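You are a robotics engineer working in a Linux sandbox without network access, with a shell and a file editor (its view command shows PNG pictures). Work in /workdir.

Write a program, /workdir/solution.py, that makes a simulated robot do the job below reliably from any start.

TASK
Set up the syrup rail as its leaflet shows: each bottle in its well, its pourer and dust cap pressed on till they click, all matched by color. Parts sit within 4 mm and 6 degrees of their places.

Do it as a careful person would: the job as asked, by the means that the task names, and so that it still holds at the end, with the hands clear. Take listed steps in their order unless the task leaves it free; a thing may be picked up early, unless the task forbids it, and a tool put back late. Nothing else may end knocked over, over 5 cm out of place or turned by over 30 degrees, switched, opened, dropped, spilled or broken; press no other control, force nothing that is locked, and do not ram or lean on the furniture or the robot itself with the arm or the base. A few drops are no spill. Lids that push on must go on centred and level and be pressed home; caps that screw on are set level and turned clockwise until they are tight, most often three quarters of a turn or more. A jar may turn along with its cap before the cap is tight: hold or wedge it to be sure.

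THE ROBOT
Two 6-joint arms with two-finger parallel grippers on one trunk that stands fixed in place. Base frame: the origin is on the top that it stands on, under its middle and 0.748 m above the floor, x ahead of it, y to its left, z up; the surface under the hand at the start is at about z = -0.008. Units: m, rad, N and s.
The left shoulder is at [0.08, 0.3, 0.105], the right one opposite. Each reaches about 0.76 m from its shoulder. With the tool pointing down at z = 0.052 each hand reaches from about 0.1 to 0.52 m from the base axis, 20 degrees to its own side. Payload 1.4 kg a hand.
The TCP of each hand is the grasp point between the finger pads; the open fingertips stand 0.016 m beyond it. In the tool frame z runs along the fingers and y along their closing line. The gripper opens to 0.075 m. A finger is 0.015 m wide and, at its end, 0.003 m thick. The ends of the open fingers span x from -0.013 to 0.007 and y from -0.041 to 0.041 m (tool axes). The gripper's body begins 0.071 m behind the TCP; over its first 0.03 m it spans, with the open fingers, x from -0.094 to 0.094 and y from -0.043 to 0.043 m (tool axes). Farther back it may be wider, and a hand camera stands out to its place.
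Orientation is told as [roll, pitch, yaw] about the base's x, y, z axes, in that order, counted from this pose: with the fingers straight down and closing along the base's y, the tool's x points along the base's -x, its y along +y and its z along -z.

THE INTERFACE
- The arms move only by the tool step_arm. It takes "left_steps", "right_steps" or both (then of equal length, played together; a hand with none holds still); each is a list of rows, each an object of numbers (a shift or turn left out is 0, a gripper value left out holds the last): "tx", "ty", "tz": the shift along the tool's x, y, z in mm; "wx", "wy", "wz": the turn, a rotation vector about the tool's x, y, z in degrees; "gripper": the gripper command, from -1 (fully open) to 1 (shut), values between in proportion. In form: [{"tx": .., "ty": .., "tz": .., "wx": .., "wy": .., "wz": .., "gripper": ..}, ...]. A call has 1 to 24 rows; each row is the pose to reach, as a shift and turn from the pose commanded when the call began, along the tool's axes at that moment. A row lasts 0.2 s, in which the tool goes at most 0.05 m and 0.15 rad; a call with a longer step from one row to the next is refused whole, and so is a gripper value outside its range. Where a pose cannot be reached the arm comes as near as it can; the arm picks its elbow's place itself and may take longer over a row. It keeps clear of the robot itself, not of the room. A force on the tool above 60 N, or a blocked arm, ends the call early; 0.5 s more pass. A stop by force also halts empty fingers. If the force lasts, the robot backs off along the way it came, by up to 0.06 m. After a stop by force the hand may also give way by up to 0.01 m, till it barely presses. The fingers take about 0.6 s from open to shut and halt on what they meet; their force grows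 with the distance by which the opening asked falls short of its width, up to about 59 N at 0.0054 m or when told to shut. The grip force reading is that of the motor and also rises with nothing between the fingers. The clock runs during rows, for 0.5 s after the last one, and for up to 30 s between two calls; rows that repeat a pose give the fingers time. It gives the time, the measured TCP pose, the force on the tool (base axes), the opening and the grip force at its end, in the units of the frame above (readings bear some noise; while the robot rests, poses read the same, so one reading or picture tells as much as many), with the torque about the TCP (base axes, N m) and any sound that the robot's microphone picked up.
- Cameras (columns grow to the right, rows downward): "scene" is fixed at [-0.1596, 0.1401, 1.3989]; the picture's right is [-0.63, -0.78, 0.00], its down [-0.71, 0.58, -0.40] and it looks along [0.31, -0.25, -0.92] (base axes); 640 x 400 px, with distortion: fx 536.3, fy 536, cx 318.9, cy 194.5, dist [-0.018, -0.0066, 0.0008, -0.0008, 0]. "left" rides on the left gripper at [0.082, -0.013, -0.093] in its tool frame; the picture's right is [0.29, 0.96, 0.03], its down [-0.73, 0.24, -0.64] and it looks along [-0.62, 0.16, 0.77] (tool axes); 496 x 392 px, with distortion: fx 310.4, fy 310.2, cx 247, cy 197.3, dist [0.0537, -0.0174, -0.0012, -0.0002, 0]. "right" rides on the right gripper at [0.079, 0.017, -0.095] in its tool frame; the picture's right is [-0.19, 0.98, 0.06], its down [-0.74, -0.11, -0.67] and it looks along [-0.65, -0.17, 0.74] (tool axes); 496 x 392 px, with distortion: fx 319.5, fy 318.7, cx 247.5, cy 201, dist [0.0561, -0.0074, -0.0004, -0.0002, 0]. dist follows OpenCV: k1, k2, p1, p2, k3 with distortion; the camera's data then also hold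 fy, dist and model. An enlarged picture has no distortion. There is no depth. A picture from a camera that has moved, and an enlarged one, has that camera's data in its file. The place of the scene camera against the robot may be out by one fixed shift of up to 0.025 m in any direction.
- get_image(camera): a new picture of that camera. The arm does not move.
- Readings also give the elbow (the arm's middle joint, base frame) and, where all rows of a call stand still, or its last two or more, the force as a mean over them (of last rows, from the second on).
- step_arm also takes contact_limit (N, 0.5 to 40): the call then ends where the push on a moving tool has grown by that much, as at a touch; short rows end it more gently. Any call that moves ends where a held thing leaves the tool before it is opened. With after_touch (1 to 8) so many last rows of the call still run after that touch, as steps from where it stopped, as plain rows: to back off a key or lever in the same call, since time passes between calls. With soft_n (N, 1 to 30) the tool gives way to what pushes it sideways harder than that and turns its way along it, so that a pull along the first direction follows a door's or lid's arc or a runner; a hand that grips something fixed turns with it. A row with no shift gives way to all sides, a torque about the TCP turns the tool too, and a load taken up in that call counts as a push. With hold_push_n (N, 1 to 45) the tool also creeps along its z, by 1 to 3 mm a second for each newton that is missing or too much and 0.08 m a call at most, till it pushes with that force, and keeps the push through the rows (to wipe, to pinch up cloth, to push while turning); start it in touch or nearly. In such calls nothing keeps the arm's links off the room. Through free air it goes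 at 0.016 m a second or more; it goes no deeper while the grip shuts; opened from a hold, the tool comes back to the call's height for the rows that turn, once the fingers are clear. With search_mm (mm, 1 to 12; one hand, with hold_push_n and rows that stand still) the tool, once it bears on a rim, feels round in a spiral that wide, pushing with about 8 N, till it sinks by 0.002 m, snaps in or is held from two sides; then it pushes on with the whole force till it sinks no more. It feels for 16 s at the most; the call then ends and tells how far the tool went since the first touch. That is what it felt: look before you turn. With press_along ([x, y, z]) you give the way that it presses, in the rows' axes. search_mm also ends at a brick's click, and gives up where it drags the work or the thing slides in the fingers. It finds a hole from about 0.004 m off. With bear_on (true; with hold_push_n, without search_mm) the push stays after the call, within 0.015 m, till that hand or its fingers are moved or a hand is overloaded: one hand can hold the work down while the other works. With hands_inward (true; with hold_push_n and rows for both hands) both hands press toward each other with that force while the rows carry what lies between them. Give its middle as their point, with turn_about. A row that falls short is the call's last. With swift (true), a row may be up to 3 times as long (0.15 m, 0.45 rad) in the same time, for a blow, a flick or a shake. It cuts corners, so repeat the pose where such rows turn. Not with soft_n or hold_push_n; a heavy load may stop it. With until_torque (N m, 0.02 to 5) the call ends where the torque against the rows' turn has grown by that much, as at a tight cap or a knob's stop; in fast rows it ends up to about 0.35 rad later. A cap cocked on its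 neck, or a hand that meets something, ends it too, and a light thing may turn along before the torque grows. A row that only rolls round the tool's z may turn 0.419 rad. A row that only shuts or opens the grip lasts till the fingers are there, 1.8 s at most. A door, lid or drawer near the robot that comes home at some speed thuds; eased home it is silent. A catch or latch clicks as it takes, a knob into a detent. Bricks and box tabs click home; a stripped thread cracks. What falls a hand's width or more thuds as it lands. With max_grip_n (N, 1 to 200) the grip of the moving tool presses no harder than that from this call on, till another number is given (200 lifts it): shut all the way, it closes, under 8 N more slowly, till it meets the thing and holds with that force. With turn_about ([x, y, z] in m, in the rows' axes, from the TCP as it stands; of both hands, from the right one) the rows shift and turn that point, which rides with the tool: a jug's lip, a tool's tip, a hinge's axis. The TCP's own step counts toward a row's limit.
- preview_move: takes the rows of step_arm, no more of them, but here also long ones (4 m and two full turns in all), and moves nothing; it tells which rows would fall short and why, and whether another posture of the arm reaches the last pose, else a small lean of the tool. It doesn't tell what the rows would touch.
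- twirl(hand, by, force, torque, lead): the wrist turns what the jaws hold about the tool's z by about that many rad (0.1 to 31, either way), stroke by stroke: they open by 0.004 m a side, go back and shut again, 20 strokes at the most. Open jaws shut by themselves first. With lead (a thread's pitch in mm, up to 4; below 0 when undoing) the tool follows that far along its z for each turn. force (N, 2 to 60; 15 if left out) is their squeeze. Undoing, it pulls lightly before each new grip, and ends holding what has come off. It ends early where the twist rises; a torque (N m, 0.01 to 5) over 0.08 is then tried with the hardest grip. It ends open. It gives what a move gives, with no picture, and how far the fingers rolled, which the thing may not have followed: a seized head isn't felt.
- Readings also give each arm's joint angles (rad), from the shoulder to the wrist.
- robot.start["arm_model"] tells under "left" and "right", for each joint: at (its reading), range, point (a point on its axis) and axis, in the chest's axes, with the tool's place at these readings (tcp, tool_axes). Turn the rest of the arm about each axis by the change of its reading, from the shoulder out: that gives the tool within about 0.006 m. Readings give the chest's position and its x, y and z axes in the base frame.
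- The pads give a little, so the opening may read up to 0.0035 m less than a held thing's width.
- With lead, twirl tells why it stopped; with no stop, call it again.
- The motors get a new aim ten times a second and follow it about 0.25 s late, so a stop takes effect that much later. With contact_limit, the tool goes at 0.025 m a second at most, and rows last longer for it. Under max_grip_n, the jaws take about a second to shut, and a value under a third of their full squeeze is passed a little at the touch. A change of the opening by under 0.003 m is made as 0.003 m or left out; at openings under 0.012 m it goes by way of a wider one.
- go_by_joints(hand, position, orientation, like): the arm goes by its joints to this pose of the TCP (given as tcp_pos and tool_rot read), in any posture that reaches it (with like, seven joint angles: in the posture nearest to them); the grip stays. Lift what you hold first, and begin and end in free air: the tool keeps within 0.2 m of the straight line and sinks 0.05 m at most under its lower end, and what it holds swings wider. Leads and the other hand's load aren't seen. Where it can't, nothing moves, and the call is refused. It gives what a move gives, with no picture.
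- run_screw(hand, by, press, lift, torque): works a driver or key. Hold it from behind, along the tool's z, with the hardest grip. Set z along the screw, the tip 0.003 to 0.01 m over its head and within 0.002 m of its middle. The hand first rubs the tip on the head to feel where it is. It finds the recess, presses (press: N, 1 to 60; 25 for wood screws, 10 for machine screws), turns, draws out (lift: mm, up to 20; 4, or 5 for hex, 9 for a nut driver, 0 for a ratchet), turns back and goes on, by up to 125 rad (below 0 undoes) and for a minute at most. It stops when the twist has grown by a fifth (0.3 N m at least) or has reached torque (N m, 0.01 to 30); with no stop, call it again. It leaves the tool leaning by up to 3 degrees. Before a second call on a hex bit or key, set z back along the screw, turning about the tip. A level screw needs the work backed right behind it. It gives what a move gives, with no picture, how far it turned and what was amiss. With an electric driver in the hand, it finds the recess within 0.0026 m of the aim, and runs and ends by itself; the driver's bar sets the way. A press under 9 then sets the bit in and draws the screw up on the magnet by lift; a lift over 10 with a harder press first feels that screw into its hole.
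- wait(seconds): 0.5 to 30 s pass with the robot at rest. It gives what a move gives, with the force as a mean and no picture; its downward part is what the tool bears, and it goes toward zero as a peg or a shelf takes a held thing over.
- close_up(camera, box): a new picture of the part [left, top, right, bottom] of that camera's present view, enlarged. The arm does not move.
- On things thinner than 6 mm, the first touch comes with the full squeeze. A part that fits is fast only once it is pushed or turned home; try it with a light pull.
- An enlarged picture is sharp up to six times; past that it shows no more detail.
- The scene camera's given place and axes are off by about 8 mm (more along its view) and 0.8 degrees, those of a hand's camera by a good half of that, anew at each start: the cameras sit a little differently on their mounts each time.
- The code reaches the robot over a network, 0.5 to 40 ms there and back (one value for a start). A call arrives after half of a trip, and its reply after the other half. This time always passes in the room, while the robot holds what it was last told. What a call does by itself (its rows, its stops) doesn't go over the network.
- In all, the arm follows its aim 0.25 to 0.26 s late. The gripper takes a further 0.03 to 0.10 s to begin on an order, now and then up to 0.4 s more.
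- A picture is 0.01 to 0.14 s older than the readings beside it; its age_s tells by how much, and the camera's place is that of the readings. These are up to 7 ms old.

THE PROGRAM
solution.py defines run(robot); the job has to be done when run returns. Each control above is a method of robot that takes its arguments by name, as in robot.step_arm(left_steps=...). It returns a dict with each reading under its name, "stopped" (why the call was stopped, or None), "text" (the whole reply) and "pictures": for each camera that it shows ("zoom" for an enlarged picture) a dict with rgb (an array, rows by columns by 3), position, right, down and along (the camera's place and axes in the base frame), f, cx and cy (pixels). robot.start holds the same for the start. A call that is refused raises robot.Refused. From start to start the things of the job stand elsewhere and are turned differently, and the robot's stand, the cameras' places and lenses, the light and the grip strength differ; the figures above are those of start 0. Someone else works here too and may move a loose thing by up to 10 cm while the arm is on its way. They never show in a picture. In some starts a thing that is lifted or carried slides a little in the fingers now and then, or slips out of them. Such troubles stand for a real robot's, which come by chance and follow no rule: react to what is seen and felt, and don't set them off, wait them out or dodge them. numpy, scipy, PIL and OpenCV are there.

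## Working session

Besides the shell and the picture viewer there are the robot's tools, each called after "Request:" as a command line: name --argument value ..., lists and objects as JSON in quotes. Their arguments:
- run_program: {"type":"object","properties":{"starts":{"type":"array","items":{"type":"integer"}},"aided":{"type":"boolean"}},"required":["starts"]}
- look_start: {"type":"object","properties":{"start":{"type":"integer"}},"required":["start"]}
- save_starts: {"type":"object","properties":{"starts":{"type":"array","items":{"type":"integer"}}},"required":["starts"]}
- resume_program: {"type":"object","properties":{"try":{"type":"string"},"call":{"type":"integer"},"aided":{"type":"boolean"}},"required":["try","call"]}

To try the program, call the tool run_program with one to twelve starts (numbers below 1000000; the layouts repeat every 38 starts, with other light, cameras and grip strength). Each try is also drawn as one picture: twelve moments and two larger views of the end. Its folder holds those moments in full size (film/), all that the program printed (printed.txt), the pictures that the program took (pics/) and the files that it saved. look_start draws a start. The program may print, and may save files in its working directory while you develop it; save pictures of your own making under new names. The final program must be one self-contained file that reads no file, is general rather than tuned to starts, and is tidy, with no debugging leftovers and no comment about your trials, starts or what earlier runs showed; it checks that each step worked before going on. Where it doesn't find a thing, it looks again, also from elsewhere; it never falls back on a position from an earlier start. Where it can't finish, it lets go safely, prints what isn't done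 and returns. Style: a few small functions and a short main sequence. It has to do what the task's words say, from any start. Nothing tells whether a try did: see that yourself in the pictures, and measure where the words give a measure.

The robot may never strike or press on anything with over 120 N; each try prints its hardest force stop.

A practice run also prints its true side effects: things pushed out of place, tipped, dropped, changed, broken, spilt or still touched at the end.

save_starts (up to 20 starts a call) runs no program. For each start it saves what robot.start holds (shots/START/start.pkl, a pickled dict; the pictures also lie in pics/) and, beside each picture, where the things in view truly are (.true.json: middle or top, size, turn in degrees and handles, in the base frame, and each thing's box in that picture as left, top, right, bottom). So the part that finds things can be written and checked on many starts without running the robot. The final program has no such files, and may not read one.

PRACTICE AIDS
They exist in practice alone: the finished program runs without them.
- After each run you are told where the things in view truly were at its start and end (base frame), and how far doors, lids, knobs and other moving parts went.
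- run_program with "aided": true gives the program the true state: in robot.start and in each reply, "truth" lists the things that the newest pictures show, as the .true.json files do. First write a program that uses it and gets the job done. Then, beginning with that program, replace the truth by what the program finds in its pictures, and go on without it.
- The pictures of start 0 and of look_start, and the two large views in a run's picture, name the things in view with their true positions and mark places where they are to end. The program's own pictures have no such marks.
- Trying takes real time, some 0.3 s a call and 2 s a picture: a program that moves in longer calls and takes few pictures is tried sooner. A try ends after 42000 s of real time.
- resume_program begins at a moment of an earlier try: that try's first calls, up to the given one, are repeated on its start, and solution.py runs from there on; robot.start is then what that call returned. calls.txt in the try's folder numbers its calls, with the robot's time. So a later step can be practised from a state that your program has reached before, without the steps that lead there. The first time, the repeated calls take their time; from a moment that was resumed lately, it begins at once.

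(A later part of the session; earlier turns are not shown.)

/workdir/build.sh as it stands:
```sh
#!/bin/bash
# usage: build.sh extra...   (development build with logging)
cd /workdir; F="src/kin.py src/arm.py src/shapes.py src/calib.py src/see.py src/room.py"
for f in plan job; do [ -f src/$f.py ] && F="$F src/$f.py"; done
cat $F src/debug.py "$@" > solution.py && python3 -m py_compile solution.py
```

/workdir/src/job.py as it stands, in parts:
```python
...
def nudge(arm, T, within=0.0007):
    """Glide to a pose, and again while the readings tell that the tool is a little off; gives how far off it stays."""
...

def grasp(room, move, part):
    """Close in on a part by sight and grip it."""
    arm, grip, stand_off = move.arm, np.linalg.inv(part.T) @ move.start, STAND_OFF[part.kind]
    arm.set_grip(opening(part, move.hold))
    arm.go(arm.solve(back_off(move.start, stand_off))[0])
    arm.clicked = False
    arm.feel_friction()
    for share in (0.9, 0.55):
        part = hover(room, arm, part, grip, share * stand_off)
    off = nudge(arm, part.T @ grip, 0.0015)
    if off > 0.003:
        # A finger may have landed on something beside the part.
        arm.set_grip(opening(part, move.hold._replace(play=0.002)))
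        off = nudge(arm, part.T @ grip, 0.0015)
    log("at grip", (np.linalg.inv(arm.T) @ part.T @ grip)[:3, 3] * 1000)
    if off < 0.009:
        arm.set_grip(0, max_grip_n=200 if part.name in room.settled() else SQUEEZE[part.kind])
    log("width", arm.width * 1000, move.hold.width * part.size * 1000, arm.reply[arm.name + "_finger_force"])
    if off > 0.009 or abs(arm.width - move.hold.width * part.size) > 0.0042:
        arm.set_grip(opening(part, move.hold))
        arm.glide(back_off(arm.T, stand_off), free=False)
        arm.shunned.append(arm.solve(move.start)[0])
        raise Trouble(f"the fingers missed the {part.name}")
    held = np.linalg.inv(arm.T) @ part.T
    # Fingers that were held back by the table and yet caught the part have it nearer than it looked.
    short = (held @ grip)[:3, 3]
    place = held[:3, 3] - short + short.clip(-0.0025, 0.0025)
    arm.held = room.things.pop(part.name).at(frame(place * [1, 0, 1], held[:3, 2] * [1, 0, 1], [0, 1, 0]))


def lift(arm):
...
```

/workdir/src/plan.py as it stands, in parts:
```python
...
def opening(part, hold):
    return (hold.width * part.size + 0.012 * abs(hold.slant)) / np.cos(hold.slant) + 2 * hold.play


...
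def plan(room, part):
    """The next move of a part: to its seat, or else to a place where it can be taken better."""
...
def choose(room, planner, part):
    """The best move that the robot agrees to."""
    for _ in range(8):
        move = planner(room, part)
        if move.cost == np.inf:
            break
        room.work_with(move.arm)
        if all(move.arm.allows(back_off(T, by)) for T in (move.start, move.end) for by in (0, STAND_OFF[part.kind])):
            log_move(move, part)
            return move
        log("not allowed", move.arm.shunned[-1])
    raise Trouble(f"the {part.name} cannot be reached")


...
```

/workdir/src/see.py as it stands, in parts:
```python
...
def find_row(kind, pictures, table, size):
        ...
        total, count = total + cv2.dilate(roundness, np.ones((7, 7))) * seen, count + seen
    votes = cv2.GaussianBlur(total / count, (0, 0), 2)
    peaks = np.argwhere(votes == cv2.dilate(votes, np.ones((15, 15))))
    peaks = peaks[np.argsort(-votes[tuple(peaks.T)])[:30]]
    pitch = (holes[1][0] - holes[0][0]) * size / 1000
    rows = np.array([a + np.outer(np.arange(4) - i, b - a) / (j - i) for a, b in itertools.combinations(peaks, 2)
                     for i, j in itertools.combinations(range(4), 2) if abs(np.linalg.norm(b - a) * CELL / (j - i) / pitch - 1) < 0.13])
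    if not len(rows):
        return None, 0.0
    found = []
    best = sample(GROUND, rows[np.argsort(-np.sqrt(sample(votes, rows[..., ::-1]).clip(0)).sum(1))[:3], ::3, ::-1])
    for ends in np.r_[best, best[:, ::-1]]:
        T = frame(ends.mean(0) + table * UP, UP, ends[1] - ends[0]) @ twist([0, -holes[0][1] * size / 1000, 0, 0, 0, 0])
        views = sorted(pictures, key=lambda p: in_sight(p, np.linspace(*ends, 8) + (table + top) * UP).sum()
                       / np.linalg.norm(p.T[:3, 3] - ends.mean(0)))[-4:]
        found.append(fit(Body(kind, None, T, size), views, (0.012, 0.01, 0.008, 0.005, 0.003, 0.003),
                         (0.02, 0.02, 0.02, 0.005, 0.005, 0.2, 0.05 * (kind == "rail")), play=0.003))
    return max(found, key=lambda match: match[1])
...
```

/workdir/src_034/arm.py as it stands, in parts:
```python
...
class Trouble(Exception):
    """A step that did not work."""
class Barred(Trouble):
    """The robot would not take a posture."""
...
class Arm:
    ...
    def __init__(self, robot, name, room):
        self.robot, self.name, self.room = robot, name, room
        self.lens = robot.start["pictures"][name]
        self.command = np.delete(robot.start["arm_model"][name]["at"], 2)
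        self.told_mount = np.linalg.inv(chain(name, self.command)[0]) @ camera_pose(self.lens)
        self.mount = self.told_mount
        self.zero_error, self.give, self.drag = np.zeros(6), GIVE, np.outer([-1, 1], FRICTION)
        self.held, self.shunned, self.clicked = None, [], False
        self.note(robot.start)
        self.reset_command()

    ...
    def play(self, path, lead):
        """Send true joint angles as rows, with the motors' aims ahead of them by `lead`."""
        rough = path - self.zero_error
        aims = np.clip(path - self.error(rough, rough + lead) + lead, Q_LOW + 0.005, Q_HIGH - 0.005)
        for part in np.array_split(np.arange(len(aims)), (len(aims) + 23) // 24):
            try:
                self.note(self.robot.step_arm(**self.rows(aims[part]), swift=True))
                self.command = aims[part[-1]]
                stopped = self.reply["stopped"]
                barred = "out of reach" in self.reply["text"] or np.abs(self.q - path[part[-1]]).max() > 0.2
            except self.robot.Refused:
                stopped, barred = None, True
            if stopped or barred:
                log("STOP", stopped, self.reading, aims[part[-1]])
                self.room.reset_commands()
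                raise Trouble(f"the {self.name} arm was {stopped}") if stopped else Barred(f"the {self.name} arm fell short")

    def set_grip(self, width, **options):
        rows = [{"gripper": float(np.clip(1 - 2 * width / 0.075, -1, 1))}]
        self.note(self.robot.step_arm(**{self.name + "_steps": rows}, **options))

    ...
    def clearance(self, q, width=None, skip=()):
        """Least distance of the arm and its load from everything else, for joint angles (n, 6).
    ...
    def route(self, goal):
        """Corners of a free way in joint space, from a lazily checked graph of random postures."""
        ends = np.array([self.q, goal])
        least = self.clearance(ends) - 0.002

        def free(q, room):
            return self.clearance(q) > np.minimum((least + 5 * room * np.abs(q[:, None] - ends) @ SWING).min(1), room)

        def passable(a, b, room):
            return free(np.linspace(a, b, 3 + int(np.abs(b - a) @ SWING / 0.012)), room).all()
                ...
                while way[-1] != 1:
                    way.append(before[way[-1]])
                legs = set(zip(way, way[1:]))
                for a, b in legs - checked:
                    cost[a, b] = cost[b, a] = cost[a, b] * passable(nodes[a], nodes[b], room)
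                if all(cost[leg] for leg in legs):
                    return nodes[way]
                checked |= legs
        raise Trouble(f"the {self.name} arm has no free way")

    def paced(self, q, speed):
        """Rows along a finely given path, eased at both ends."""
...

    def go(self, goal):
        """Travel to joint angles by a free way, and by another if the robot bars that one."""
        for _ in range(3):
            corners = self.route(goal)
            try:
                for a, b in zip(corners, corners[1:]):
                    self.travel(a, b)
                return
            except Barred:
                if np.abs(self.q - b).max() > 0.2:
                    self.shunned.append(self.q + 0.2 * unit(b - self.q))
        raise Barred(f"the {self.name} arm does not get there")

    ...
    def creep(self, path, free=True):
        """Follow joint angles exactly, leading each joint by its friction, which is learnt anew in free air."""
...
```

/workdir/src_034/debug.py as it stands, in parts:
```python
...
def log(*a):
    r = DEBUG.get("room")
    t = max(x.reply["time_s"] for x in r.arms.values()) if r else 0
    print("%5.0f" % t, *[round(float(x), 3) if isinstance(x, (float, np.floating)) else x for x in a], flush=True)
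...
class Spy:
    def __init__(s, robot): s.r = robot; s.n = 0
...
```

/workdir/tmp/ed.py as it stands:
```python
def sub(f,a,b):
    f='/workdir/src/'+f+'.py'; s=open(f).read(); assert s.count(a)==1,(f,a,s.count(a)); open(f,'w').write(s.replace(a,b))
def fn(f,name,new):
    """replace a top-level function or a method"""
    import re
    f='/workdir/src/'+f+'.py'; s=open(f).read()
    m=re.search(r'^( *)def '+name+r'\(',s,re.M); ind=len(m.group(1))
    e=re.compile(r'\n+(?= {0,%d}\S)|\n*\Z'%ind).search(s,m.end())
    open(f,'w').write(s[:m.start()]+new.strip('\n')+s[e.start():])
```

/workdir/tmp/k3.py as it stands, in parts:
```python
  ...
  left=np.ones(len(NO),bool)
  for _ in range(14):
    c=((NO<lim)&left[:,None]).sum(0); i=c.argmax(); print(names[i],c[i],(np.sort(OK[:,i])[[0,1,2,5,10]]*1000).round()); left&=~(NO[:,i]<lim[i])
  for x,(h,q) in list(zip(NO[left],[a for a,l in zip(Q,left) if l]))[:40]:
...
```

```bash
cd /workdir && cp -r src src_035 && cat > tmp/e37.py <<'EOF'
import sys; sys.path.insert(0,'tmp')
from ed import *
sub('job','''def grasp(room, move, part):''','''def close_in(arm, part, hold, T):
    """Bring the open fingers round a part; gives how far short of that they stay."""
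    try:
        off = nudge(arm, T, 0.0015)
        if off < 0.003:
            return off
        # A finger may have landed on something beside the part.
        arm.set_grip(opening(part, hold._replace(play=0.002)))
        return nudge(arm, T, 0.0015)
    except Trouble:
        return np.inf


def grasp(room, move, part):''')
sub('job','''    off = nudge(arm, part.T @ grip, 0.0015)
    if off > 0.003:
        # A finger may have landed on something beside the part.
        arm.set_grip(opening(part, move.hold._replace(play=0.002)))
        off = nudge(arm, part.T @ grip, 0.0015)
''','''    off = close_in(arm, part, move.hold, part.T @ grip)
''')
sub('arm','''        self.held, self.shunned, self.clicked = None, [], False
''','''        self.held, self.shunned, self.clicked, self.trail = None, [], False, []
''')
sub('arm','''Barred(f"the {self.name} arm fell short")
''','''Barred(f"the {self.name} arm fell short")
            self.trail = self.trail[-300:] + list(path[part])
''')
sub('arm','''        """Corners of a free way in joint space, from a lazily checked graph of random postures."""''',
 '''        """Corners of a free way in joint space, from a lazily checked graph of random postures, or None."""''')
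sub('arm','''        raise Trouble(f"the {self.name} arm has no free way")
''','''        return None
''')
sub('arm','''    def go(self, goal):''','''    def back_out(self):
        """Leave a narrow place by the way that led into it."""
        way = np.array([self.q] + self.trail[::-1])
        out = np.argmax(self.clearance(way, skip=("unknown",)) > 0.02)
        if out == 0:
            raise Trouble(f"the {self.name} arm has no free way")
        self.creep(self.paced(way[:out + 1], 0.04), free=False)

    def go(self, goal):''')
sub('arm','''            corners = self.route(goal)
            try:''','''            corners = self.route(goal)
            if corners is None:
                self.back_out()
                continue
            try:''')
EOF
python tmp/e37.py; cat src/exp14.py; grep MOVE runs/034_start106/printed.txt | head -4
cat >> src/debug.py <<'EOF'
def _trouble(self, *a): Exception.__init__(self, *a); log("  raised", type(self).__name__, *a)
Trouble.__init__ = _trouble
_back = Arm.back_out
def _back_out(self): log("BACK OUT", self.T[:3, 3], self.clearance(self.q[None])); _back(self); log("  out at", self.T[:3, 3], self.clearance(self.q[None]))
Arm.back_out = _back_out
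EOF
```

```text
def run(robot):
    room = attach(robot, "/workdir/runs/031_start36/room0742.pkl")
    room.placed = {tuple(d) for d in room.placed}; room.entered = {tuple(d) for d in room.entered}
    for _ in range(4):
        try:
            room.reset_commands()
            advance(room, room.things["blue pourer"])
        except Trouble as t:
            log("TROUBLE", t)
        if ("pourer", "blue") in room.placed: break
    finish(room)
  244 [185] MOVE green bottle right cost 0.3 tilt 50 (0.076, 0.017) up -> seat
  320 [246] MOVE red bottle left cost 0.6 tilt 20 (0.084, 0.01) up -> seat
  388 [303] MOVE yellow bottle left cost 2.8 tilt -60 (0.084, 0.01) lying -> seat
  467 [365] MOVE blue bottle right cost 0.3 tilt 50 (0.076, 0.017) up -> seat
```

```bash
cd /workdir && cat > tmp/e38.py <<'EOF'
import sys; sys.path.insert(0,'tmp')
from ed import *
sub('job','''held[:3, 2] * [1, 0, 1], [0, 1, 0]))
''','''held[:3, 2] * [1, 0, 1], [0, 1, 0]))
    arm.trail = []
''')
EOF
python tmp/e38.py; cat > src/exp15.py <<'EOF'

_close_in, FORCED = close_in, set()
def close_in(arm, part, hold, T):
    off = _close_in(arm, part, hold, T)
    if part.colour == "yellow" and part.kind not in FORCED:
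        FORCED.add(part.kind); raise Trouble("FORCED astride")
    return off
EOF
./build.sh src/exp15.py
```

```text
(no output)
```

Request:
run_program --starts '[1157,1163,1164,1165,1168,1169,1171,1173,1174,1175]' --aided true

```text
start 1157: the program ran to its end; ended at 2010 s after 1473 calls; force stops 0; side effects: none; picture: runs/037_start1157/film.png
truly, at the start (base frame, m): syrup rail middle [0.331, -0.167, 0.019], turned -91.0 degrees; mint bottle middle [0.443, -0.102, 0.018], turned 179.0 degrees; grenadine bottle middle [0.16, 0.161, 0.018], turned -80.0 degrees; honey bottle middle [0.307, 0.042, 0.068], turned -84.0 degrees; curacao bottle middle [0.536, 0.155, 0.02], turned -88.0 degrees; green pourer middle [0.407, -0.575, 0.011], turned 122.0 degrees; green dust cap middle [0.218, -0.603, 0.012], turned -3.0 degrees; red dust cap middle [0.208, -0.45, 0.012], turned 29.0 degrees; yellow pourer middle [0.4, -0.652, 0.011], turned 173.0 degrees; yellow dust cap middle [0.215, -0.402, 0.012], turned 24.0 degrees; blue pourer middle [0.45, -0.457, 0.011], turned -169.0 degrees; blue dust cap middle [0.224, -0.558, 0.012], turned 53.0 degrees; pourer board middle [0.287, -0.509, 0.011], turned -90.0 degrees; syrup bottle board middle [0.353, 0.089, 0.005], turned -90.0 degrees; folded green t-shirt middle [0.088, -0.837, 0.007]; folded green t-shirt middle [0.082, -0.843, 0.026]
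truly, at the end (base frame, m): syrup rail middle [0.331, -0.167, 0.019], turned -91.0 degrees; mint bottle middle [0.332, -0.069, 0.072], turned -131.0 degrees; grenadine bottle middle [0.331, -0.134, 0.072], turned 20.0 degrees; honey bottle middle [0.331, -0.2, 0.072], turned -14.0 degrees; curacao bottle middle [0.33, -0.266, 0.072], turned -159.0 degrees; green pourer middle [0.332, -0.069, 0.149], turned -159.0 degrees; green dust cap middle [0.332, -0.069, 0.171], turned -146.0 degrees; red pourer middle [0.331, -0.134, 0.149], turned -170.0 degrees; red dust cap middle [0.331, -0.134, 0.171], turned 166.0 degrees; yellow pourer middle [0.331, -0.2, 0.149], turned -157.0 degrees; yellow dust cap middle [0.331, -0.2, 0.171], turned 155.0 degrees; blue pourer middle [0.33, -0.266, 0.149], turned 119.0 degrees; blue dust cap middle [0.33, -0.266, 0.171], turned 109.0 degrees; pourer board middle [0.287, -0.509, 0.011], turned -90.0 degrees; syrup rail leaflet middle [0.573, -0.288, 0.127], turned -95.0 degrees; syrup bottle board middle [0.354, 0.087, 0.005], turned -89.0 degrees

start 1163: the program ran to its end; ended at 1994 s after 1506 calls; force stops 0; side effects: none; picture: runs/037_start1163/film.png
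truly, at the start (base frame, m): syrup rail middle [0.353, 0.103, 0.02], turned -82.0 degrees; mint bottle middle [0.514, 0.384, 0.02], turned -89.0 degrees; grenadine bottle middle [0.097, 0.449, 0.019], turned 95.0 degrees; curacao bottle middle [0.326, 0.489, 0.077], turned -109.0 degrees; green pourer middle [0.479, -0.207, 0.019], turned -95.0 degrees; green dust cap middle [0.352, -0.151, 0.012], turned -138.0 degrees; red pourer middle [0.483, -0.075, 0.019], turned -70.0 degrees; red dust cap middle [0.387, -0.28, 0.012], turned 166.0 degrees; yellow pourer middle [0.511, -0.272, 0.019], turned -139.0 degrees; yellow dust cap middle [0.307, -0.106, 0.012], turned 145.0 degrees; blue pourer middle [0.448, -0.164, 0.041], turned 14.0 degrees; blue dust cap middle [0.315, -0.247, 0.012], turned -107.0 degrees; pourer board middle [0.401, -0.206, 0.011], turned -78.0 degrees; syrup bottle board middle [0.313, 0.386, 0.004], turned -87.0 degrees; syrup rail leaflet middle [0.611, 0.134, 0.119], turned -82.0 degrees; green t-shirt middle [0.605, -0.54, 0.036], its own corners (two of the hem, then the upper outer ends) [[0.465, -0.515, -0.003], [0.603, -0.522, -0.003], [0.53, -0.627, -0.002], [0.526, -0.471, -0.004]], the middle of its top edge [0.745, -0.53, 0.005], 13% lying open
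truly, at the end (base frame, m): syrup rail middle [0.353, 0.103, 0.02], turned -82.0 degrees; mint bottle middle [0.338, 0.217, 0.081], turned -91.0 degrees; grenadine bottle middle [0.349, 0.14, 0.081], turned -66.0 degrees; honey bottle middle [0.357, 0.066, 0.081], turned 142.0 degrees; curacao bottle middle [0.368, -0.01, 0.081], turned 124.0 degrees; green pourer middle [0.338, 0.217, 0.17], turned -165.0 degrees; green dust cap middle [0.338, 0.217, 0.196], turned -160.0 degrees; red pourer middle [0.349, 0.14, 0.17], turned -112.0 degrees; red dust cap middle [0.349, 0.14, 0.196], turned 12.0 degrees; yellow pourer middle [0.357, 0.066, 0.17], turned -141.0 degrees; yellow dust cap middle [0.357, 0.066, 0.196], turned 174.0 degrees; blue pourer middle [0.368, -0.01, 0.17], turned -22.0 degrees; blue dust cap middle [0.368, -0.01, 0.196], turned -154.0 degrees; syrup bottle board middle [0.313, 0.386, 0.004], turned -87.0 degrees; folded green t-shirt middle [0.236, -0.578, 0.024]; folded green t-shirt middle [0.236, -0.57, 0.005]

start 1164: the program ran to its end; ended at 1506 s after 1201 calls; force stops 0; side effects: none; picture: runs/037_start1164/film.png
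truly, at the start (base frame, m): syrup rail middle [0.425, -0.035, 0.013], turned -83.0 degrees; mint bottle middle [0.336, 0.198, 0.062], turned 158.0 degrees; grenadine bottle middle [0.196, 0.213, 0.062], turned 145.0 degrees; honey bottle middle [0.263, 0.097, 0.055], turned 27.0 degrees; curacao bottle middle [0.406, 0.311, 0.055], turned -149.0 degrees; green pourer middle [0.454, -0.329, 0.031], turned -5.0 degrees; green dust cap middle [0.376, -0.322, 0.006], turned 76.0 degrees; red pourer middle [0.478, -0.205, 0.012], turned 166.0 degrees; red dust cap middle [0.413, -0.41, 0.006], turned 131.0 degrees; yellow dust cap middle [0.298, -0.268, -0.001], turned 147.0 degrees; blue pourer middle [0.515, -0.28, 0.005], turned 56.0 degrees; blue dust cap middle [0.36, -0.393, 0.006], turned 155.0 degrees; pourer board middle [0.422, -0.324, 0.005], turned -78.0 degrees; syrup bottle board middle [0.283, 0.237, -0.001], turned -81.0 degrees; syrup rail leaflet middle [0.585, 0.081, 0.121], turned -80.0 degrees; folded green t-shirt middle [0.324, -0.691, 0.001]
truly, at the end (base frame, m): syrup rail middle [0.425, -0.035, 0.013], turned -83.0 degrees; mint bottle middle [0.415, 0.061, 0.066], turned -178.0 degrees; grenadine bottle middle [0.422, -0.002, 0.066], turned 162.0 degrees; honey bottle middle [0.43, -0.067, 0.066], turned 97.0 degrees; curacao bottle middle [0.437, -0.131, 0.066], turned 156.0 degrees; green pourer middle [0.415, 0.061, 0.142], turned 132.0 degrees; green dust cap middle [0.415, 0.061, 0.164], turned 14.0 degrees; red pourer middle [0.422, -0.002, 0.142], turned -144.0 degrees; red dust cap middle [0.422, -0.002, 0.164], turned -153.0 degrees; yellow pourer middle [0.43, -0.067, 0.142], turned -142.0 degrees; yellow dust cap middle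 [0.43, -0.067, 0.164], turned -88.0 degrees; blue pourer middle [0.437, -0.131, 0.142], turned -117.0 degrees; blue dust cap middle [0.437, -0.131, 0.164], turned -165.0 degrees; syrup bottle board middle [0.283, 0.237, -0.001], turned -81.0 degrees; pourer board middle [0.423, -0.325, 0.005], turned -78.0 degrees; folded green t-shirt middle [0.325, -0.7, 0.02]

start 1165: the program ran to its end; ended at 1754 s after 1358 calls; force stops 0; side effects: none; picture: runs/037_start1165/film.png
truly, at the start (base frame, m): syrup rail middle [0.333, 0.062, 0.019], turned -30.0 degrees; mint bottle middle [0.389, 0.32, 0.074], turned -88.0 degrees; grenadine bottle middle [0.235, 0.459, 0.074], turned -17.0 degrees; honey bottle middle [0.238, 0.367, 0.074], turned 45.0 degrees; curacao bottle middle [0.439, 0.582, 0.019], turned -2.0 degrees; green pourer middle [0.409, -0.229, 0.019], turned 13.0 degrees; green dust cap middle [0.252, -0.195, 0.004], turned 125.0 degrees; red pourer middle [0.475, -0.128, 0.01], turned -58.0 degrees; red dust cap middle [0.335, -0.344, 0.012], turned -117.0 degrees; yellow pourer middle [0.429, -0.177, 0.04], turned 180.0 degrees; yellow dust cap middle [0.267, -0.089, 0.004], turned -77.0 degrees; blue pourer middle [0.451, -0.294, 0.04], turned 10.0 degrees; blue dust cap middle [0.293, -0.274, 0.012], turned 92.0 degrees; pourer board middle [0.384, -0.216, 0.011], turned -79.0 degrees; syrup bottle board middle [0.336, 0.37, 0.004], turned -88.0 degrees; syrup rail leaflet middle [0.591, 0.127, 0.125], turned -85.0 degrees
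truly, at the end (base frame, m): syrup rail middle [0.333, 0.062, 0.019], turned -30.0 degrees; mint bottle middle [0.24, 0.116, 0.078], turned -110.0 degrees; grenadine bottle middle [0.302, 0.081, 0.078], turned -57.0 degrees; honey bottle middle [0.366, 0.045, 0.078], turned 42.0 degrees; curacao bottle middle [0.428, 0.01, 0.078], turned -45.0 degrees; green pourer middle [0.24, 0.116, 0.163], turned -146.0 degrees; green dust cap middle [0.24, 0.116, 0.187], turned -135.0 degrees; red pourer middle [0.302, 0.081, 0.163], turned -175.0 degrees; red dust cap middle [0.302, 0.081, 0.187], turned -111.0 degrees; yellow pourer middle [0.366, 0.045, 0.163], turned -154.0 degrees; yellow dust cap middle [0.366, 0.045, 0.187], turned 125.0 degrees; blue pourer middle [0.428, 0.01, 0.163], turned 89.0 degrees; blue dust cap middle [0.428, 0.01, 0.187], turned -171.0 degrees; syrup bottle board middle [0.336, 0.37, 0.004], turned -88.0 degrees; folded green t-shirt middle [0.222, -0.608, 0.024]; folded green t-shirt middle [0.219, -0.599, 0.006]

start 1168: the simulator could not run this start; take another

start 1169: the program ran to its end; ended at 1967 s after 1476 calls; force stops 0; side effects: none; picture: runs/037_start1169/film.png
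truly, at the start (base frame, m): syrup rail middle [0.352, -0.009, 0.018], turned -85.0 degrees; mint bottle middle [0.411, 0.215, 0.074], turned 82.0 degrees; grenadine bottle middle [0.223, 0.158, 0.074], turned -139.0 degrees; honey bottle middle [0.227, 0.313, 0.074], turned -66.0 degrees; curacao bottle middle [0.499, 0.342, 0.018], turned 110.0 degrees; green pourer middle [0.389, -0.38, 0.017], turned -108.0 degrees; green dust cap middle [0.341, -0.327, 0.01], turned 138.0 degrees; red pourer middle [0.397, -0.231, 0.039], turned 28.0 degrees; red dust cap middle [0.298, -0.458, 0.01], turned -15.0 degrees; yellow pourer middle [0.436, -0.429, 0.018], turned -180.0 degrees; yellow dust cap middle [0.309, -0.26, 0.01], turned 101.0 degrees; blue pourer middle [0.438, -0.262, 0.018], turned 60.0 degrees; blue dust cap middle [0.319, -0.405, 0.01], turned -57.0 degrees; pourer board middle [0.356, -0.328, 0.009], turned -83.0 degrees; syrup bottle board middle [0.292, 0.276, 0.003], turned -75.0 degrees; syrup rail leaflet middle [0.59, 0.005, 0.119], turned -82.0 degrees
truly, at the end (base frame, m): syrup rail middle [0.352, -0.009, 0.018], turned -85.0 degrees; mint bottle middle [0.343, 0.101, 0.079], turned 48.0 degrees; grenadine bottle middle [0.348, 0.028, 0.079], turned -179.0 degrees; honey bottle middle [0.356, -0.045, 0.079], turned -166.0 degrees; curacao bottle middle [0.36, -0.121, 0.079], turned -16.0 degrees; green pourer middle [0.343, 0.101, 0.166], turned 152.0 degrees; green dust cap middle [0.343, 0.101, 0.191], turned -139.0 degrees; red pourer middle [0.348, 0.028, 0.166], turned -71.0 degrees; red dust cap middle [0.348, 0.028, 0.191], turned -157.0 degrees; yellow pourer middle [0.356, -0.045, 0.166], turned -156.0 degrees; yellow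 dust cap middle [0.356, -0.045, 0.191], turned -173.0 degrees; blue pourer middle [0.36, -0.121, 0.166], turned -165.0 degrees; blue dust cap middle [0.36, -0.121, 0.191], turned -51.0 degrees; pourer board middle [0.357, -0.329, 0.009], turned -83.0 degrees; syrup bottle board middle [0.293, 0.273, 0.003], turned -75.0 degrees; folded green t-shirt middle [0.22, -0.696, 0.023]

start 1171: the program ran to its end; ended at 2046 s after 1504 calls; force stops 0; side effects: none; picture: runs/037_start1171/film.png
truly, at the start (base frame, m): syrup rail middle [0.296, -0.14, 0.018], turned -124.0 degrees; mint bottle middle [0.316, 0.182, 0.069], turned -86.0 degrees; grenadine bottle middle [0.299, 0.054, 0.019], turned -139.0 degrees; honey bottle middle [0.078, 0.13, 0.019], turned 93.0 degrees; curacao bottle middle [0.31, 0.277, 0.069], turned 70.0 degrees; green pourer middle [0.48, -0.37, 0.01], turned 73.0 degrees; green dust cap middle [0.31, -0.394, 0.011], turned -57.0 degrees; red pourer middle [0.444, -0.279, 0.01], turned 83.0 degrees; red dust cap middle [0.38, -0.488, 0.019], turned -65.0 degrees; yellow pourer middle [0.48, -0.448, 0.017], turned -117.0 degrees; yellow dust cap middle [0.241, -0.395, 0.003], turned -145.0 degrees; blue pourer middle [0.374, -0.37, 0.017], turned 150.0 degrees; blue dust cap middle [0.291, -0.556, 0.003], turned 79.0 degrees; pourer board middle [0.373, -0.415, 0.01], turned -61.0 degrees; syrup bottle board middle [0.264, 0.227, 0.004], turned -86.0 degrees; syrup rail leaflet middle [0.575, -0.083, 0.122], turned -79.0 degrees
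truly, at the end (base frame, m): syrup rail middle [0.296, -0.14, 0.018], turned -124.0 degrees; mint bottle middle [0.353, -0.055, 0.073], turned -97.0 degrees; grenadine bottle middle [0.316, -0.111, 0.073], turned -9.0 degrees; honey bottle middle [0.279, -0.169, 0.073], turned -52.0 degrees; curacao bottle middle [0.241, -0.225, 0.073], turned 16.0 degrees; green pourer middle [0.353, -0.055, 0.152], turned 149.0 degrees; green dust cap middle [0.353, -0.055, 0.175], turned 178.0 degrees; red pourer middle [0.316, -0.111, 0.152], turned -165.0 degrees; red dust cap middle [0.316, -0.111, 0.175], turned -15.0 degrees; yellow pourer middle [0.279, -0.169, 0.152], turned -95.0 degrees; yellow dust cap middle [0.279, -0.169, 0.175], turned 115.0 degrees; blue pourer middle [0.241, -0.225, 0.152], turned 113.0 degrees; blue dust cap middle [0.241, -0.225, 0.175], turned -104.0 degrees; pourer board middle [0.376, -0.415, 0.01], turned -61.0 degrees; syrup bottle board middle [0.264, 0.227, 0.004], turned -86.0 degrees; folded green t-shirt middle [0.257, -0.772, 0.024]

start 1173: the simulator could not run this start; take another

start 1174: the program ran to its end; ended at 1692 s after 1266 calls; force stops 0; side effects: none; picture: runs/037_start1174/film.png
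truly, at the start (base frame, m): syrup rail middle [0.321, -0.188, 0.017], turned -98.0 degrees; mint bottle middle [0.324, 0.21, 0.074], turned 125.0 degrees; grenadine bottle middle [0.42, 0.024, 0.074], turned -21.0 degrees; honey bottle middle [0.315, 0.048, 0.074], turned 128.0 degrees; curacao bottle middle [0.449, 0.284, 0.017], turned 161.0 degrees; green pourer middle [0.379, -0.532, 0.008], turned -70.0 degrees; green dust cap middle [0.178, -0.405, 0.009], turned -123.0 degrees; red pourer middle [0.375, -0.374, 0.017], turned -144.0 degrees; red dust cap middle [0.134, -0.516, 0.005], turned 132.0 degrees; yellow pourer middle [0.344, -0.706, 0.008], turned 101.0 degrees; yellow dust cap middle [0.203, -0.372, 0.009], turned -162.0 degrees; blue pourer middle [0.386, -0.453, 0.017], turned 24.0 degrees; blue dust cap middle [0.25, -0.467, 0.009], turned 171.0 degrees; pourer board middle [0.267, -0.476, 0.008], turned -104.0 degrees; syrup bottle board middle [0.379, 0.089, 0.002], turned -103.0 degrees; folded green t-shirt middle [0.01, -0.744, 0.021]
truly, at the end (base frame, m): syrup rail middle [0.321, -0.188, 0.017], turned -98.0 degrees; mint bottle middle [0.337, -0.076, 0.079], turned 127.0 degrees; grenadine bottle middle [0.327, -0.15, 0.079], turned -71.0 degrees; honey bottle middle [0.315, -0.225, 0.079], turned -167.0 degrees; curacao bottle middle [0.306, -0.299, 0.079], turned 96.0 degrees; green pourer middle [0.337, -0.076, 0.167], turned 169.0 degrees; green dust cap middle [0.337, -0.076, 0.193], turned 150.0 degrees; red pourer middle [0.327, -0.15, 0.167], turned -173.0 degrees; red dust cap middle [0.327, -0.15, 0.193], turned -161.0 degrees; yellow pourer middle [0.315, -0.225, 0.167], turned 117.0 degrees; yellow dust cap middle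 [0.315, -0.225, 0.193], turned 178.0 degrees; blue pourer middle [0.306, -0.299, 0.167], turned 110.0 degrees; blue dust cap middle [0.306, -0.299, 0.193], turned 139.0 degrees; pourer board middle [0.267, -0.476, 0.008], turned -104.0 degrees; syrup rail leaflet middle [0.58, -0.264, 0.122], turned -101.0 degrees; syrup bottle board middle [0.379, 0.088, 0.002], turned -103.0 degrees

start 1175: the program ran to its end; ended at 2009 s after 1477 calls; force stops 0; side effects: none; picture: runs/037_start1175/film.png
truly, at the start (base frame, m): syrup rail middle [0.351, -0.213, 0.015], turned -111.0 degrees; mint bottle middle [0.457, 0.044, 0.071], turned -158.0 degrees; grenadine bottle middle [0.304, 0.046, 0.071], turned -146.0 degrees; honey bottle middle [0.323, 0.205, 0.071], turned -44.0 degrees; green pourer middle [0.366, -0.566, 0.014], turned 130.0 degrees; green dust cap middle [0.277, -0.503, 0.007], turned 75.0 degrees; red pourer middle [0.419, -0.416, 0.014], turned 138.0 degrees; red dust cap middle [0.244, -0.552, 0.007], turned 120.0 degrees; yellow pourer middle [0.306, -0.568, 0.014], turned 85.0 degrees; yellow dust cap middle [0.259, -0.422, 0.007], turned 176.0 degrees; blue pourer middle [0.325, -0.515, 0.014], turned -126.0 degrees; blue dust cap middle [0.227, -0.499, 0.017], turned -1.0 degrees; pourer board middle [0.295, -0.505, 0.006], turned -109.0 degrees; syrup bottle board middle [0.37, 0.082, 0.0], turned -106.0 degrees; folded green t-shirt middle [0.015, -0.795, 0.0]; folded green t-shirt middle [0.008, -0.801, 0.019]
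truly, at the end (base frame, m): syrup rail middle [0.351, -0.213, 0.015], turned -111.0 degrees; mint bottle middle [0.392, -0.108, 0.076], turned 146.0 degrees; grenadine bottle middle [0.363, -0.178, 0.076], turned -134.0 degrees; honey bottle middle [0.339, -0.248, 0.076], turned -157.0 degrees; curacao bottle middle [0.312, -0.317, 0.076], turned 159.0 degrees; green pourer middle [0.392, -0.108, 0.163], turned -135.0 degrees; green dust cap middle [0.392, -0.108, 0.188], turned 38.0 degrees; red pourer middle [0.363, -0.178, 0.163], turned 156.0 degrees; red dust cap middle [0.363, -0.178, 0.188], turned 136.0 degrees; yellow pourer middle [0.339, -0.248, 0.163], turned 111.0 degrees; yellow dust cap middle [0.339, -0.248, 0.188], turned 107.0 degrees; blue pourer middle [0.312, -0.317, 0.163], turned -130.0 degrees; blue dust cap middle [0.312, -0.317, 0.188], turned 110.0 degrees; pourer board middle [0.294, -0.506, 0.006], turned -109.0 degrees; syrup rail leaflet middle [0.58, -0.262, 0.12], turned -96.0 degrees; syrup bottle board middle [0.37, 0.082, 0.0], turned -106.0 degrees
```

```bash
cd /workdir; for d in runs/037_*; do echo $d; grep -h "raised\|BACK OUT\|  out at\|END\|STOP" $d/printed.txt | cut -c1-150; done; ls runs | grep -E "start(56|64|70|94|102|108)$"; ls shots | tr '\n' ' '
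```

```text
runs/037_start1157
  331 STOP None [ 1.536 -0.447  2.621  0.977  2.26   1.511] [ 1.458 -0.431  2.675  0.852  2.248  1.405]
  333   raised Barred the left arm fell short
  337   raised Trouble the fingers missed the red bottle
  381   raised Trouble FORCED astride
 1024 STOP None [ 0.916 -0.475  2.544  0.071  2.423  0.466] [ 0.91  -0.386  2.675  0.487  2.263  0.47 ]
 1026   raised Barred the right arm fell short
 1104   raised Trouble FORCED astride
 1230 STOP None [-0.274 -0.571  2.445  0.518  0.785 -0.602] [-0.278 -0.522  2.531  0.739  0.927 -0.602]
 1231   raised Barred the right arm fell short
 1696   raised Trouble FORCED astride
 2010 END done 12 calls 1473 cpu 318.161
runs/037_start1163
  396   raised Trouble the red bottle cannot be reached
  433   raised Trouble FORCED astride
  525   raised Trouble the red bottle cannot be reached
  656 STOP None [-0.906 -0.175  2.307  1.232  1.749 -0.763] [-0.917 -0.158  2.353  1.175  1.765 -0.777]
  658   raised Barred the left arm fell short
 1183   raised Trouble FORCED astride
 1502   raised Trouble the red cap is not under the hand
 1538   raised Trouble FORCED astride
 1655 STOP stopped in row 7 (right hand): the held thing left the tool; the commanded pose is now the measured one [ 0.759  0.002  1.705  1.014  1.899
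 1656   raised Trouble the right arm was stopped in row 7 (right hand): the held thing left the tool; the commanded pose is now the measured one
 1994 END done 12 calls 1506 cpu 324.019
runs/037_start1164
  415   raised Trouble FORCED astride
  416 BACK OUT [0.253 0.102 0.059] [0.005]
  437   out at [0.21  0.114 0.133] [0.027]
  802   raised Trouble FORCED astride
 1038 STOP stopped in row 5 (right hand): the held thing left the tool; the commanded pose is now the measured one [0.89  0.347 1.717 1.08  1.587 1.51
 1040   raised Trouble the right arm was stopped in row 5 (right hand): the held thing left the tool; the commanded pose is now the measured one
 1259   raised Trouble FORCED astride
 1506 END done 12 calls 1201 cpu 184.093
runs/037_start1165
  422   raised Trouble FORCED astride
  951   raised Trouble FORCED astride
 1471   raised Trouble FORCED astride
 1754 END done 12 calls 1358 cpu 194.585
runs/037_start1169
  421   raised Trouble FORCED astride
  423 BACK OUT [0.216 0.311 0.097] [0.005]
  441   out at [0.197 0.295 0.159] [0.023]
  535 STOP None [ 1.239 -0.393  2.611  0.281  1.649  0.133] [ 1.233 -0.345  2.695 -0.006  1.712  0.113]
  537   raised Barred the right arm fell short
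  542   raised Trouble the fingers missed the blue bottle
 1000   raised Trouble FORCED astride
 1587   raised Trouble FORCED astride
 1634 STOP stopped in row 4 (right hand): the held thing left the tool; the commanded pose is now the measured one [1.087 0.338 1.66  1.032 1.566 0.44
 1635   raised Trouble the right arm was stopped in row 4 (right hand): the held thing left the tool; the commanded pose is now the measured one
 1967 END done 12 calls 1476 cpu 250.292
runs/037_start1171
  475   raised Trouble FORCED astride
  691 STOP stopped in row 9 (right hand): the held thing left the tool; the commanded pose is now the measured one [-0.37   0.587  1.428  1.091  1.3  
  692   raised Trouble the right arm was stopped in row 9 (right hand): the held thing left the tool; the commanded pose is now the measured one
  868 STOP None [ 1.025 -0.602  2.592  0.042  2.276  0.363] [ 1.016 -0.538  2.695  0.389  2.196  0.349]
  870   raised Barred the right arm fell short
  954   raised Trouble FORCED astride
 1321 STOP stopped in row 7 (right hand): the held thing left the tool; the commanded pose is now the measured one [0.003 0.649 0.831 1.241 1.597 0.26
 1322   raised Trouble the right arm was stopped in row 7 (right hand): the held thing left the tool; the commanded pose is now the measured one
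 1736   raised Trouble FORCED astride
 2046 END done 12 calls 1504 cpu 322.578
runs/037_start1174
  454   raised Trouble FORCED astride
  921   raised Trouble FORCED astride
 1518   raised Trouble FORCED astride
 1692 END done 12 calls 1266 cpu 225.847
runs/037_start1175
  411   raised Trouble FORCED astride
  954   raised Trouble FORCED astride
  997 STOP stopped in row 6 (right hand): the held thing left the tool; the commanded pose is now the measured one [-0.452 -0.267  2.013  0.528  1.452
  998   raised Trouble the right arm was stopped in row 6 (right hand): the held thing left the tool; the commanded pose is now the measured one
 1760   raised Trouble FORCED astride
 2009 END done 12 calls 1477 cpu 295.246
0 1 10 11 12 13 14 15 16 17 19 2 20 21 22 23 24 25 27 28 29 3 30 31 33 34 35 36 37 4 5 6 7 8 9 
```

```bash
cd /workdir && awk '$1>=340 && $1<=720' runs/037_start1163/printed.txt | grep -v "yellow\|blue\|nudge\|above\|down \|pressed\|lowered" | cut -c1-170 | head -60; cat tmp/r.py
```

```text
  343 [238] held green bottle 0.56 moved [ 0.5  0.  -0. ] 0.7° err [ 1.7 -4.4 -0.3]
  351 [245] rail rail 0.42 moved [-0.1 -1.5  1.7] 0.0° err [ 1.3 -8.9 -4.5]
  358 [251] held green bottle 0.42 moved [-0.1  0.3 -0.1] 0.1° err [ 6.5 -9.  -3.3]
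  360 [253] held green bottle 0.43 moved [ 0.  -0.  -0.4] 0.0° err [ 5.9 -9.  -3.1]
  374   after true(fwd,left,up) [0.3 1.7 0.5] tilt 1
  396 [279] inspect red bottle 0.46 moved [2.4 0.4 1. ] 0.1° err [13.6 -1.9 -0.1]
  396 not allowed [-1.649 -0.447  2.613  0.974  1.029 -1.57 ]
  396 not allowed [-1.9   -0.154  2.535  1.022  1.258  1.309]
  396 not allowed [-1.82  -0.22   2.492  1.074  1.41   1.399]
  396 not allowed [-1.853 -0.416  2.6    0.995  1.382  1.365]
  396 not allowed [-1.649 -0.243  2.503  1.056  1.029 -1.573]
  396 not allowed [-2.041 -0.083  2.504  1.059  1.217  1.157]
  396 not allowed [-1.918  0.067  2.466  1.09   1.139  1.287]
  396 not allowed [-1.747 -0.406  2.615  1.003  0.945 -1.69 ]
  396   raised Trouble the red bottle cannot be reached
  396 TROUBLE the red bottle cannot be reached
  433   raised Trouble FORCED astride
  433 TROUBLE FORCED astride
  465 at grip [-1.184  0.188 -0.463]
  466 width 50.9 51.829 57.9
  480 [348] rail rail 0.38 moved [-0.2  0.9  0.3] 0.0° err [ 1.1 -7.9 -4.1]
  503   after true(fwd,left,up) [ 0.4 -2.5  0.5] tilt 1
  525 [384] inspect red bottle 0.47 moved [-0.7  1.3  0.6] 0.4° err [12.9 -0.6  0.5]
  525 not allowed [-2.02  -0.305  2.597  0.984  1.236  1.177]
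  525 not allowed [-1.806 -0.167  2.502  1.109  0.9   -1.772]
  525 not allowed [-1.026 -0.267  2.5    0.953  1.633 -0.947]
  525 not allowed [-1.173 -0.381  2.545  0.932  1.484 -1.093]
  525 not allowed [-1.349 -0.452  2.58   0.931  1.311 -1.261]
  525 not allowed [-1.567 -0.445  2.595  0.99   1.56   1.653]
  525 not allowed [-1.174 -0.161  2.417  1.036  1.482 -1.103]
  525 not allowed [-1.319 -0.229  2.452  1.024  1.34  -1.239]
  525   raised Trouble the red bottle cannot be reached
  525 TROUBLE the red bottle cannot be reached
  567 at grip [0.7   1.078 0.368]
  568 width 49.9 51.829 58.0
  581 [427] rail rail 0.33 moved [-0.1  0.4  0.9] 0.0° err [ 1.1 -7.5 -3.3]
  602   swayed [-2.522  0.909 -4.606] true(fwd,left,up) [-1.6 -4.  32.5] tilt 2
  617   after true(fwd,left,up) [-0.1 -2.3  0.5] tilt 1
  637 [470] inspect red bottle 0.48 moved [-1.1 -0.4 -0.9] 0.1° err [11.8 -1.  -0.4]
  637 [474] MOVE red bottle left cost 3.3 tilt -105 (0.076, 0.017) lying -> [0.237 0.135 0.018]
  654 [482] hover red bottle 0.52 moved [ 0.7 -0.3  0.3] 0.1° err [12.5 -1.3 -0.2]
  654    TEXT left hand out of reach, approached as far as the arm can: row 5 (row 5: the arm would meet the robot's body; short by 0.006 m and 0.0 rad)
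  656 STOP None [-0.906 -0.175  2.307  1.232  1.749 -0.763] [-0.917 -0.158  2.353  1.175  1.765 -0.777]
  658   raised Barred the left arm fell short
  658 TROUBLE the left arm fell short
  675 [498] inspect red bottle 0.48 moved [ 0.2 -0.7  0.3] 0.1° err [12.  -1.7 -0.1]
  675 not allowed [-0.913 -0.134  2.454  0.989  1.755 -0.821]
  675 not allowed [-1.869 -0.008  2.389  1.159  1.378  1.354]
  675 not allowed [-1.672 -0.239  2.503  1.053  1.475  1.544]
  675 not allowed [-1.377 -0.416  2.563  1.037  1.726  1.844]
  675 not allowed [-1.051 -0.068  2.383  1.06   1.608 -0.986]
  675 [507] MOVE red bottle left cost 3.2 tilt -110 (0.06, 0.014) lying -> [0.235 0.078 0.019]
  711 [514] hover red bottle 0.58 moved [0.4 0.4 0.2] 0.2° err [12.3 -1.3  0.1]
  713 [516] hover red bottle 0.56 moved [-0.1 -0.1  0.3] 0.2° err [12.2 -1.4  0.4]
  716 at grip [-0.321  0.509 -1.11 ]
  718 width 49.2 51.829 57.4
exec(open('/workdir/tmp/common.py').read())
def room_at(run,n):
    f=[x for x in sorted(glob.glob(f'/workdir/runs/{run}/room*.pkl')) if int(x[-8:-4])<=n][-1]; return fetch(f)
```

```bash
cd /workdir && python - <<'EOF'
import sys; sys.path.insert(0,'tmp')
from ed import *
t=open('src/plan.py').read()
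if 'for _ in range(8):\n        move = planner' in t: sub('plan','for _ in range(8):\n        move = planner','for _ in range(14):\n        move = planner')
EOF
grep -n "range(14)" src/plan.py; python final.py && cp solution.py final_038.py && rm -rf src_038 && cp -r src src_038 && md5sum solution.py && tail -50 solution.py
```

```text
156:    for _ in range(14):
1935 lines; longest 142
45e011380e80263567241c209cf2a0d9  solution.py
    move = choose(room, plan, part)
    grasp(room, move, part)
    taken = move.arm.T
    try:
        lift(move.arm)
        if move.goal:
            set_down(room, move.arm, bringing(move.arm, move.goal, move.end))
        else:
            seat_part(room, move.arm)
    except Trouble:
        put_aside(room, move.arm, taken)
        raise


def install(room, kind):
    """Seat all four parts of a kind, each time trying the one that has given the least trouble."""
    troubles, shunned = {colour: 0.0 for colour in COLOURS if kind not in BELOW or (BELOW[kind], colour) in room.placed}, {}
    while troubles:
        colour = min(troubles, key=lambda c: int(troubles[c]))
        name = f"{colour} {kind}"
        for arm in room.arms.values():
            arm.shunned = shunned.setdefault((arm, colour), [])
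        try:
            room.reset_commands()
            if not room.surveyed or name not in room.things:
                survey(room)
            if name not in room.things:
                raise Trouble(f"the {name} was not found")
            (press_again if (kind, colour) in room.placed else advance)(room, room.things[name])
            troubles[colour] += 0.3
        except Trouble as trouble:
            room.surveyed &= not isinstance(trouble, Lost)
            troubles[colour] += 0.15 if isinstance(trouble, Moved) else 1
        if (kind, colour) in room.done or troubles[colour] > 8:
            del troubles[colour]


def run(robot):
    room = Room(robot)
    try:
        raise_arms(room)
        learn_arms(room)
        for kind in BAND:
            install(room, kind)
        room.work_with(None)
    except (Trouble, robot.Refused) as trouble:
        print("Not finished:", trouble)
    for kind, colour in itertools.product(BAND, COLOURS):
        if (kind, colour) not in room.done:
            print(f"Not finished: the {colour} {kind} is not home.")
```

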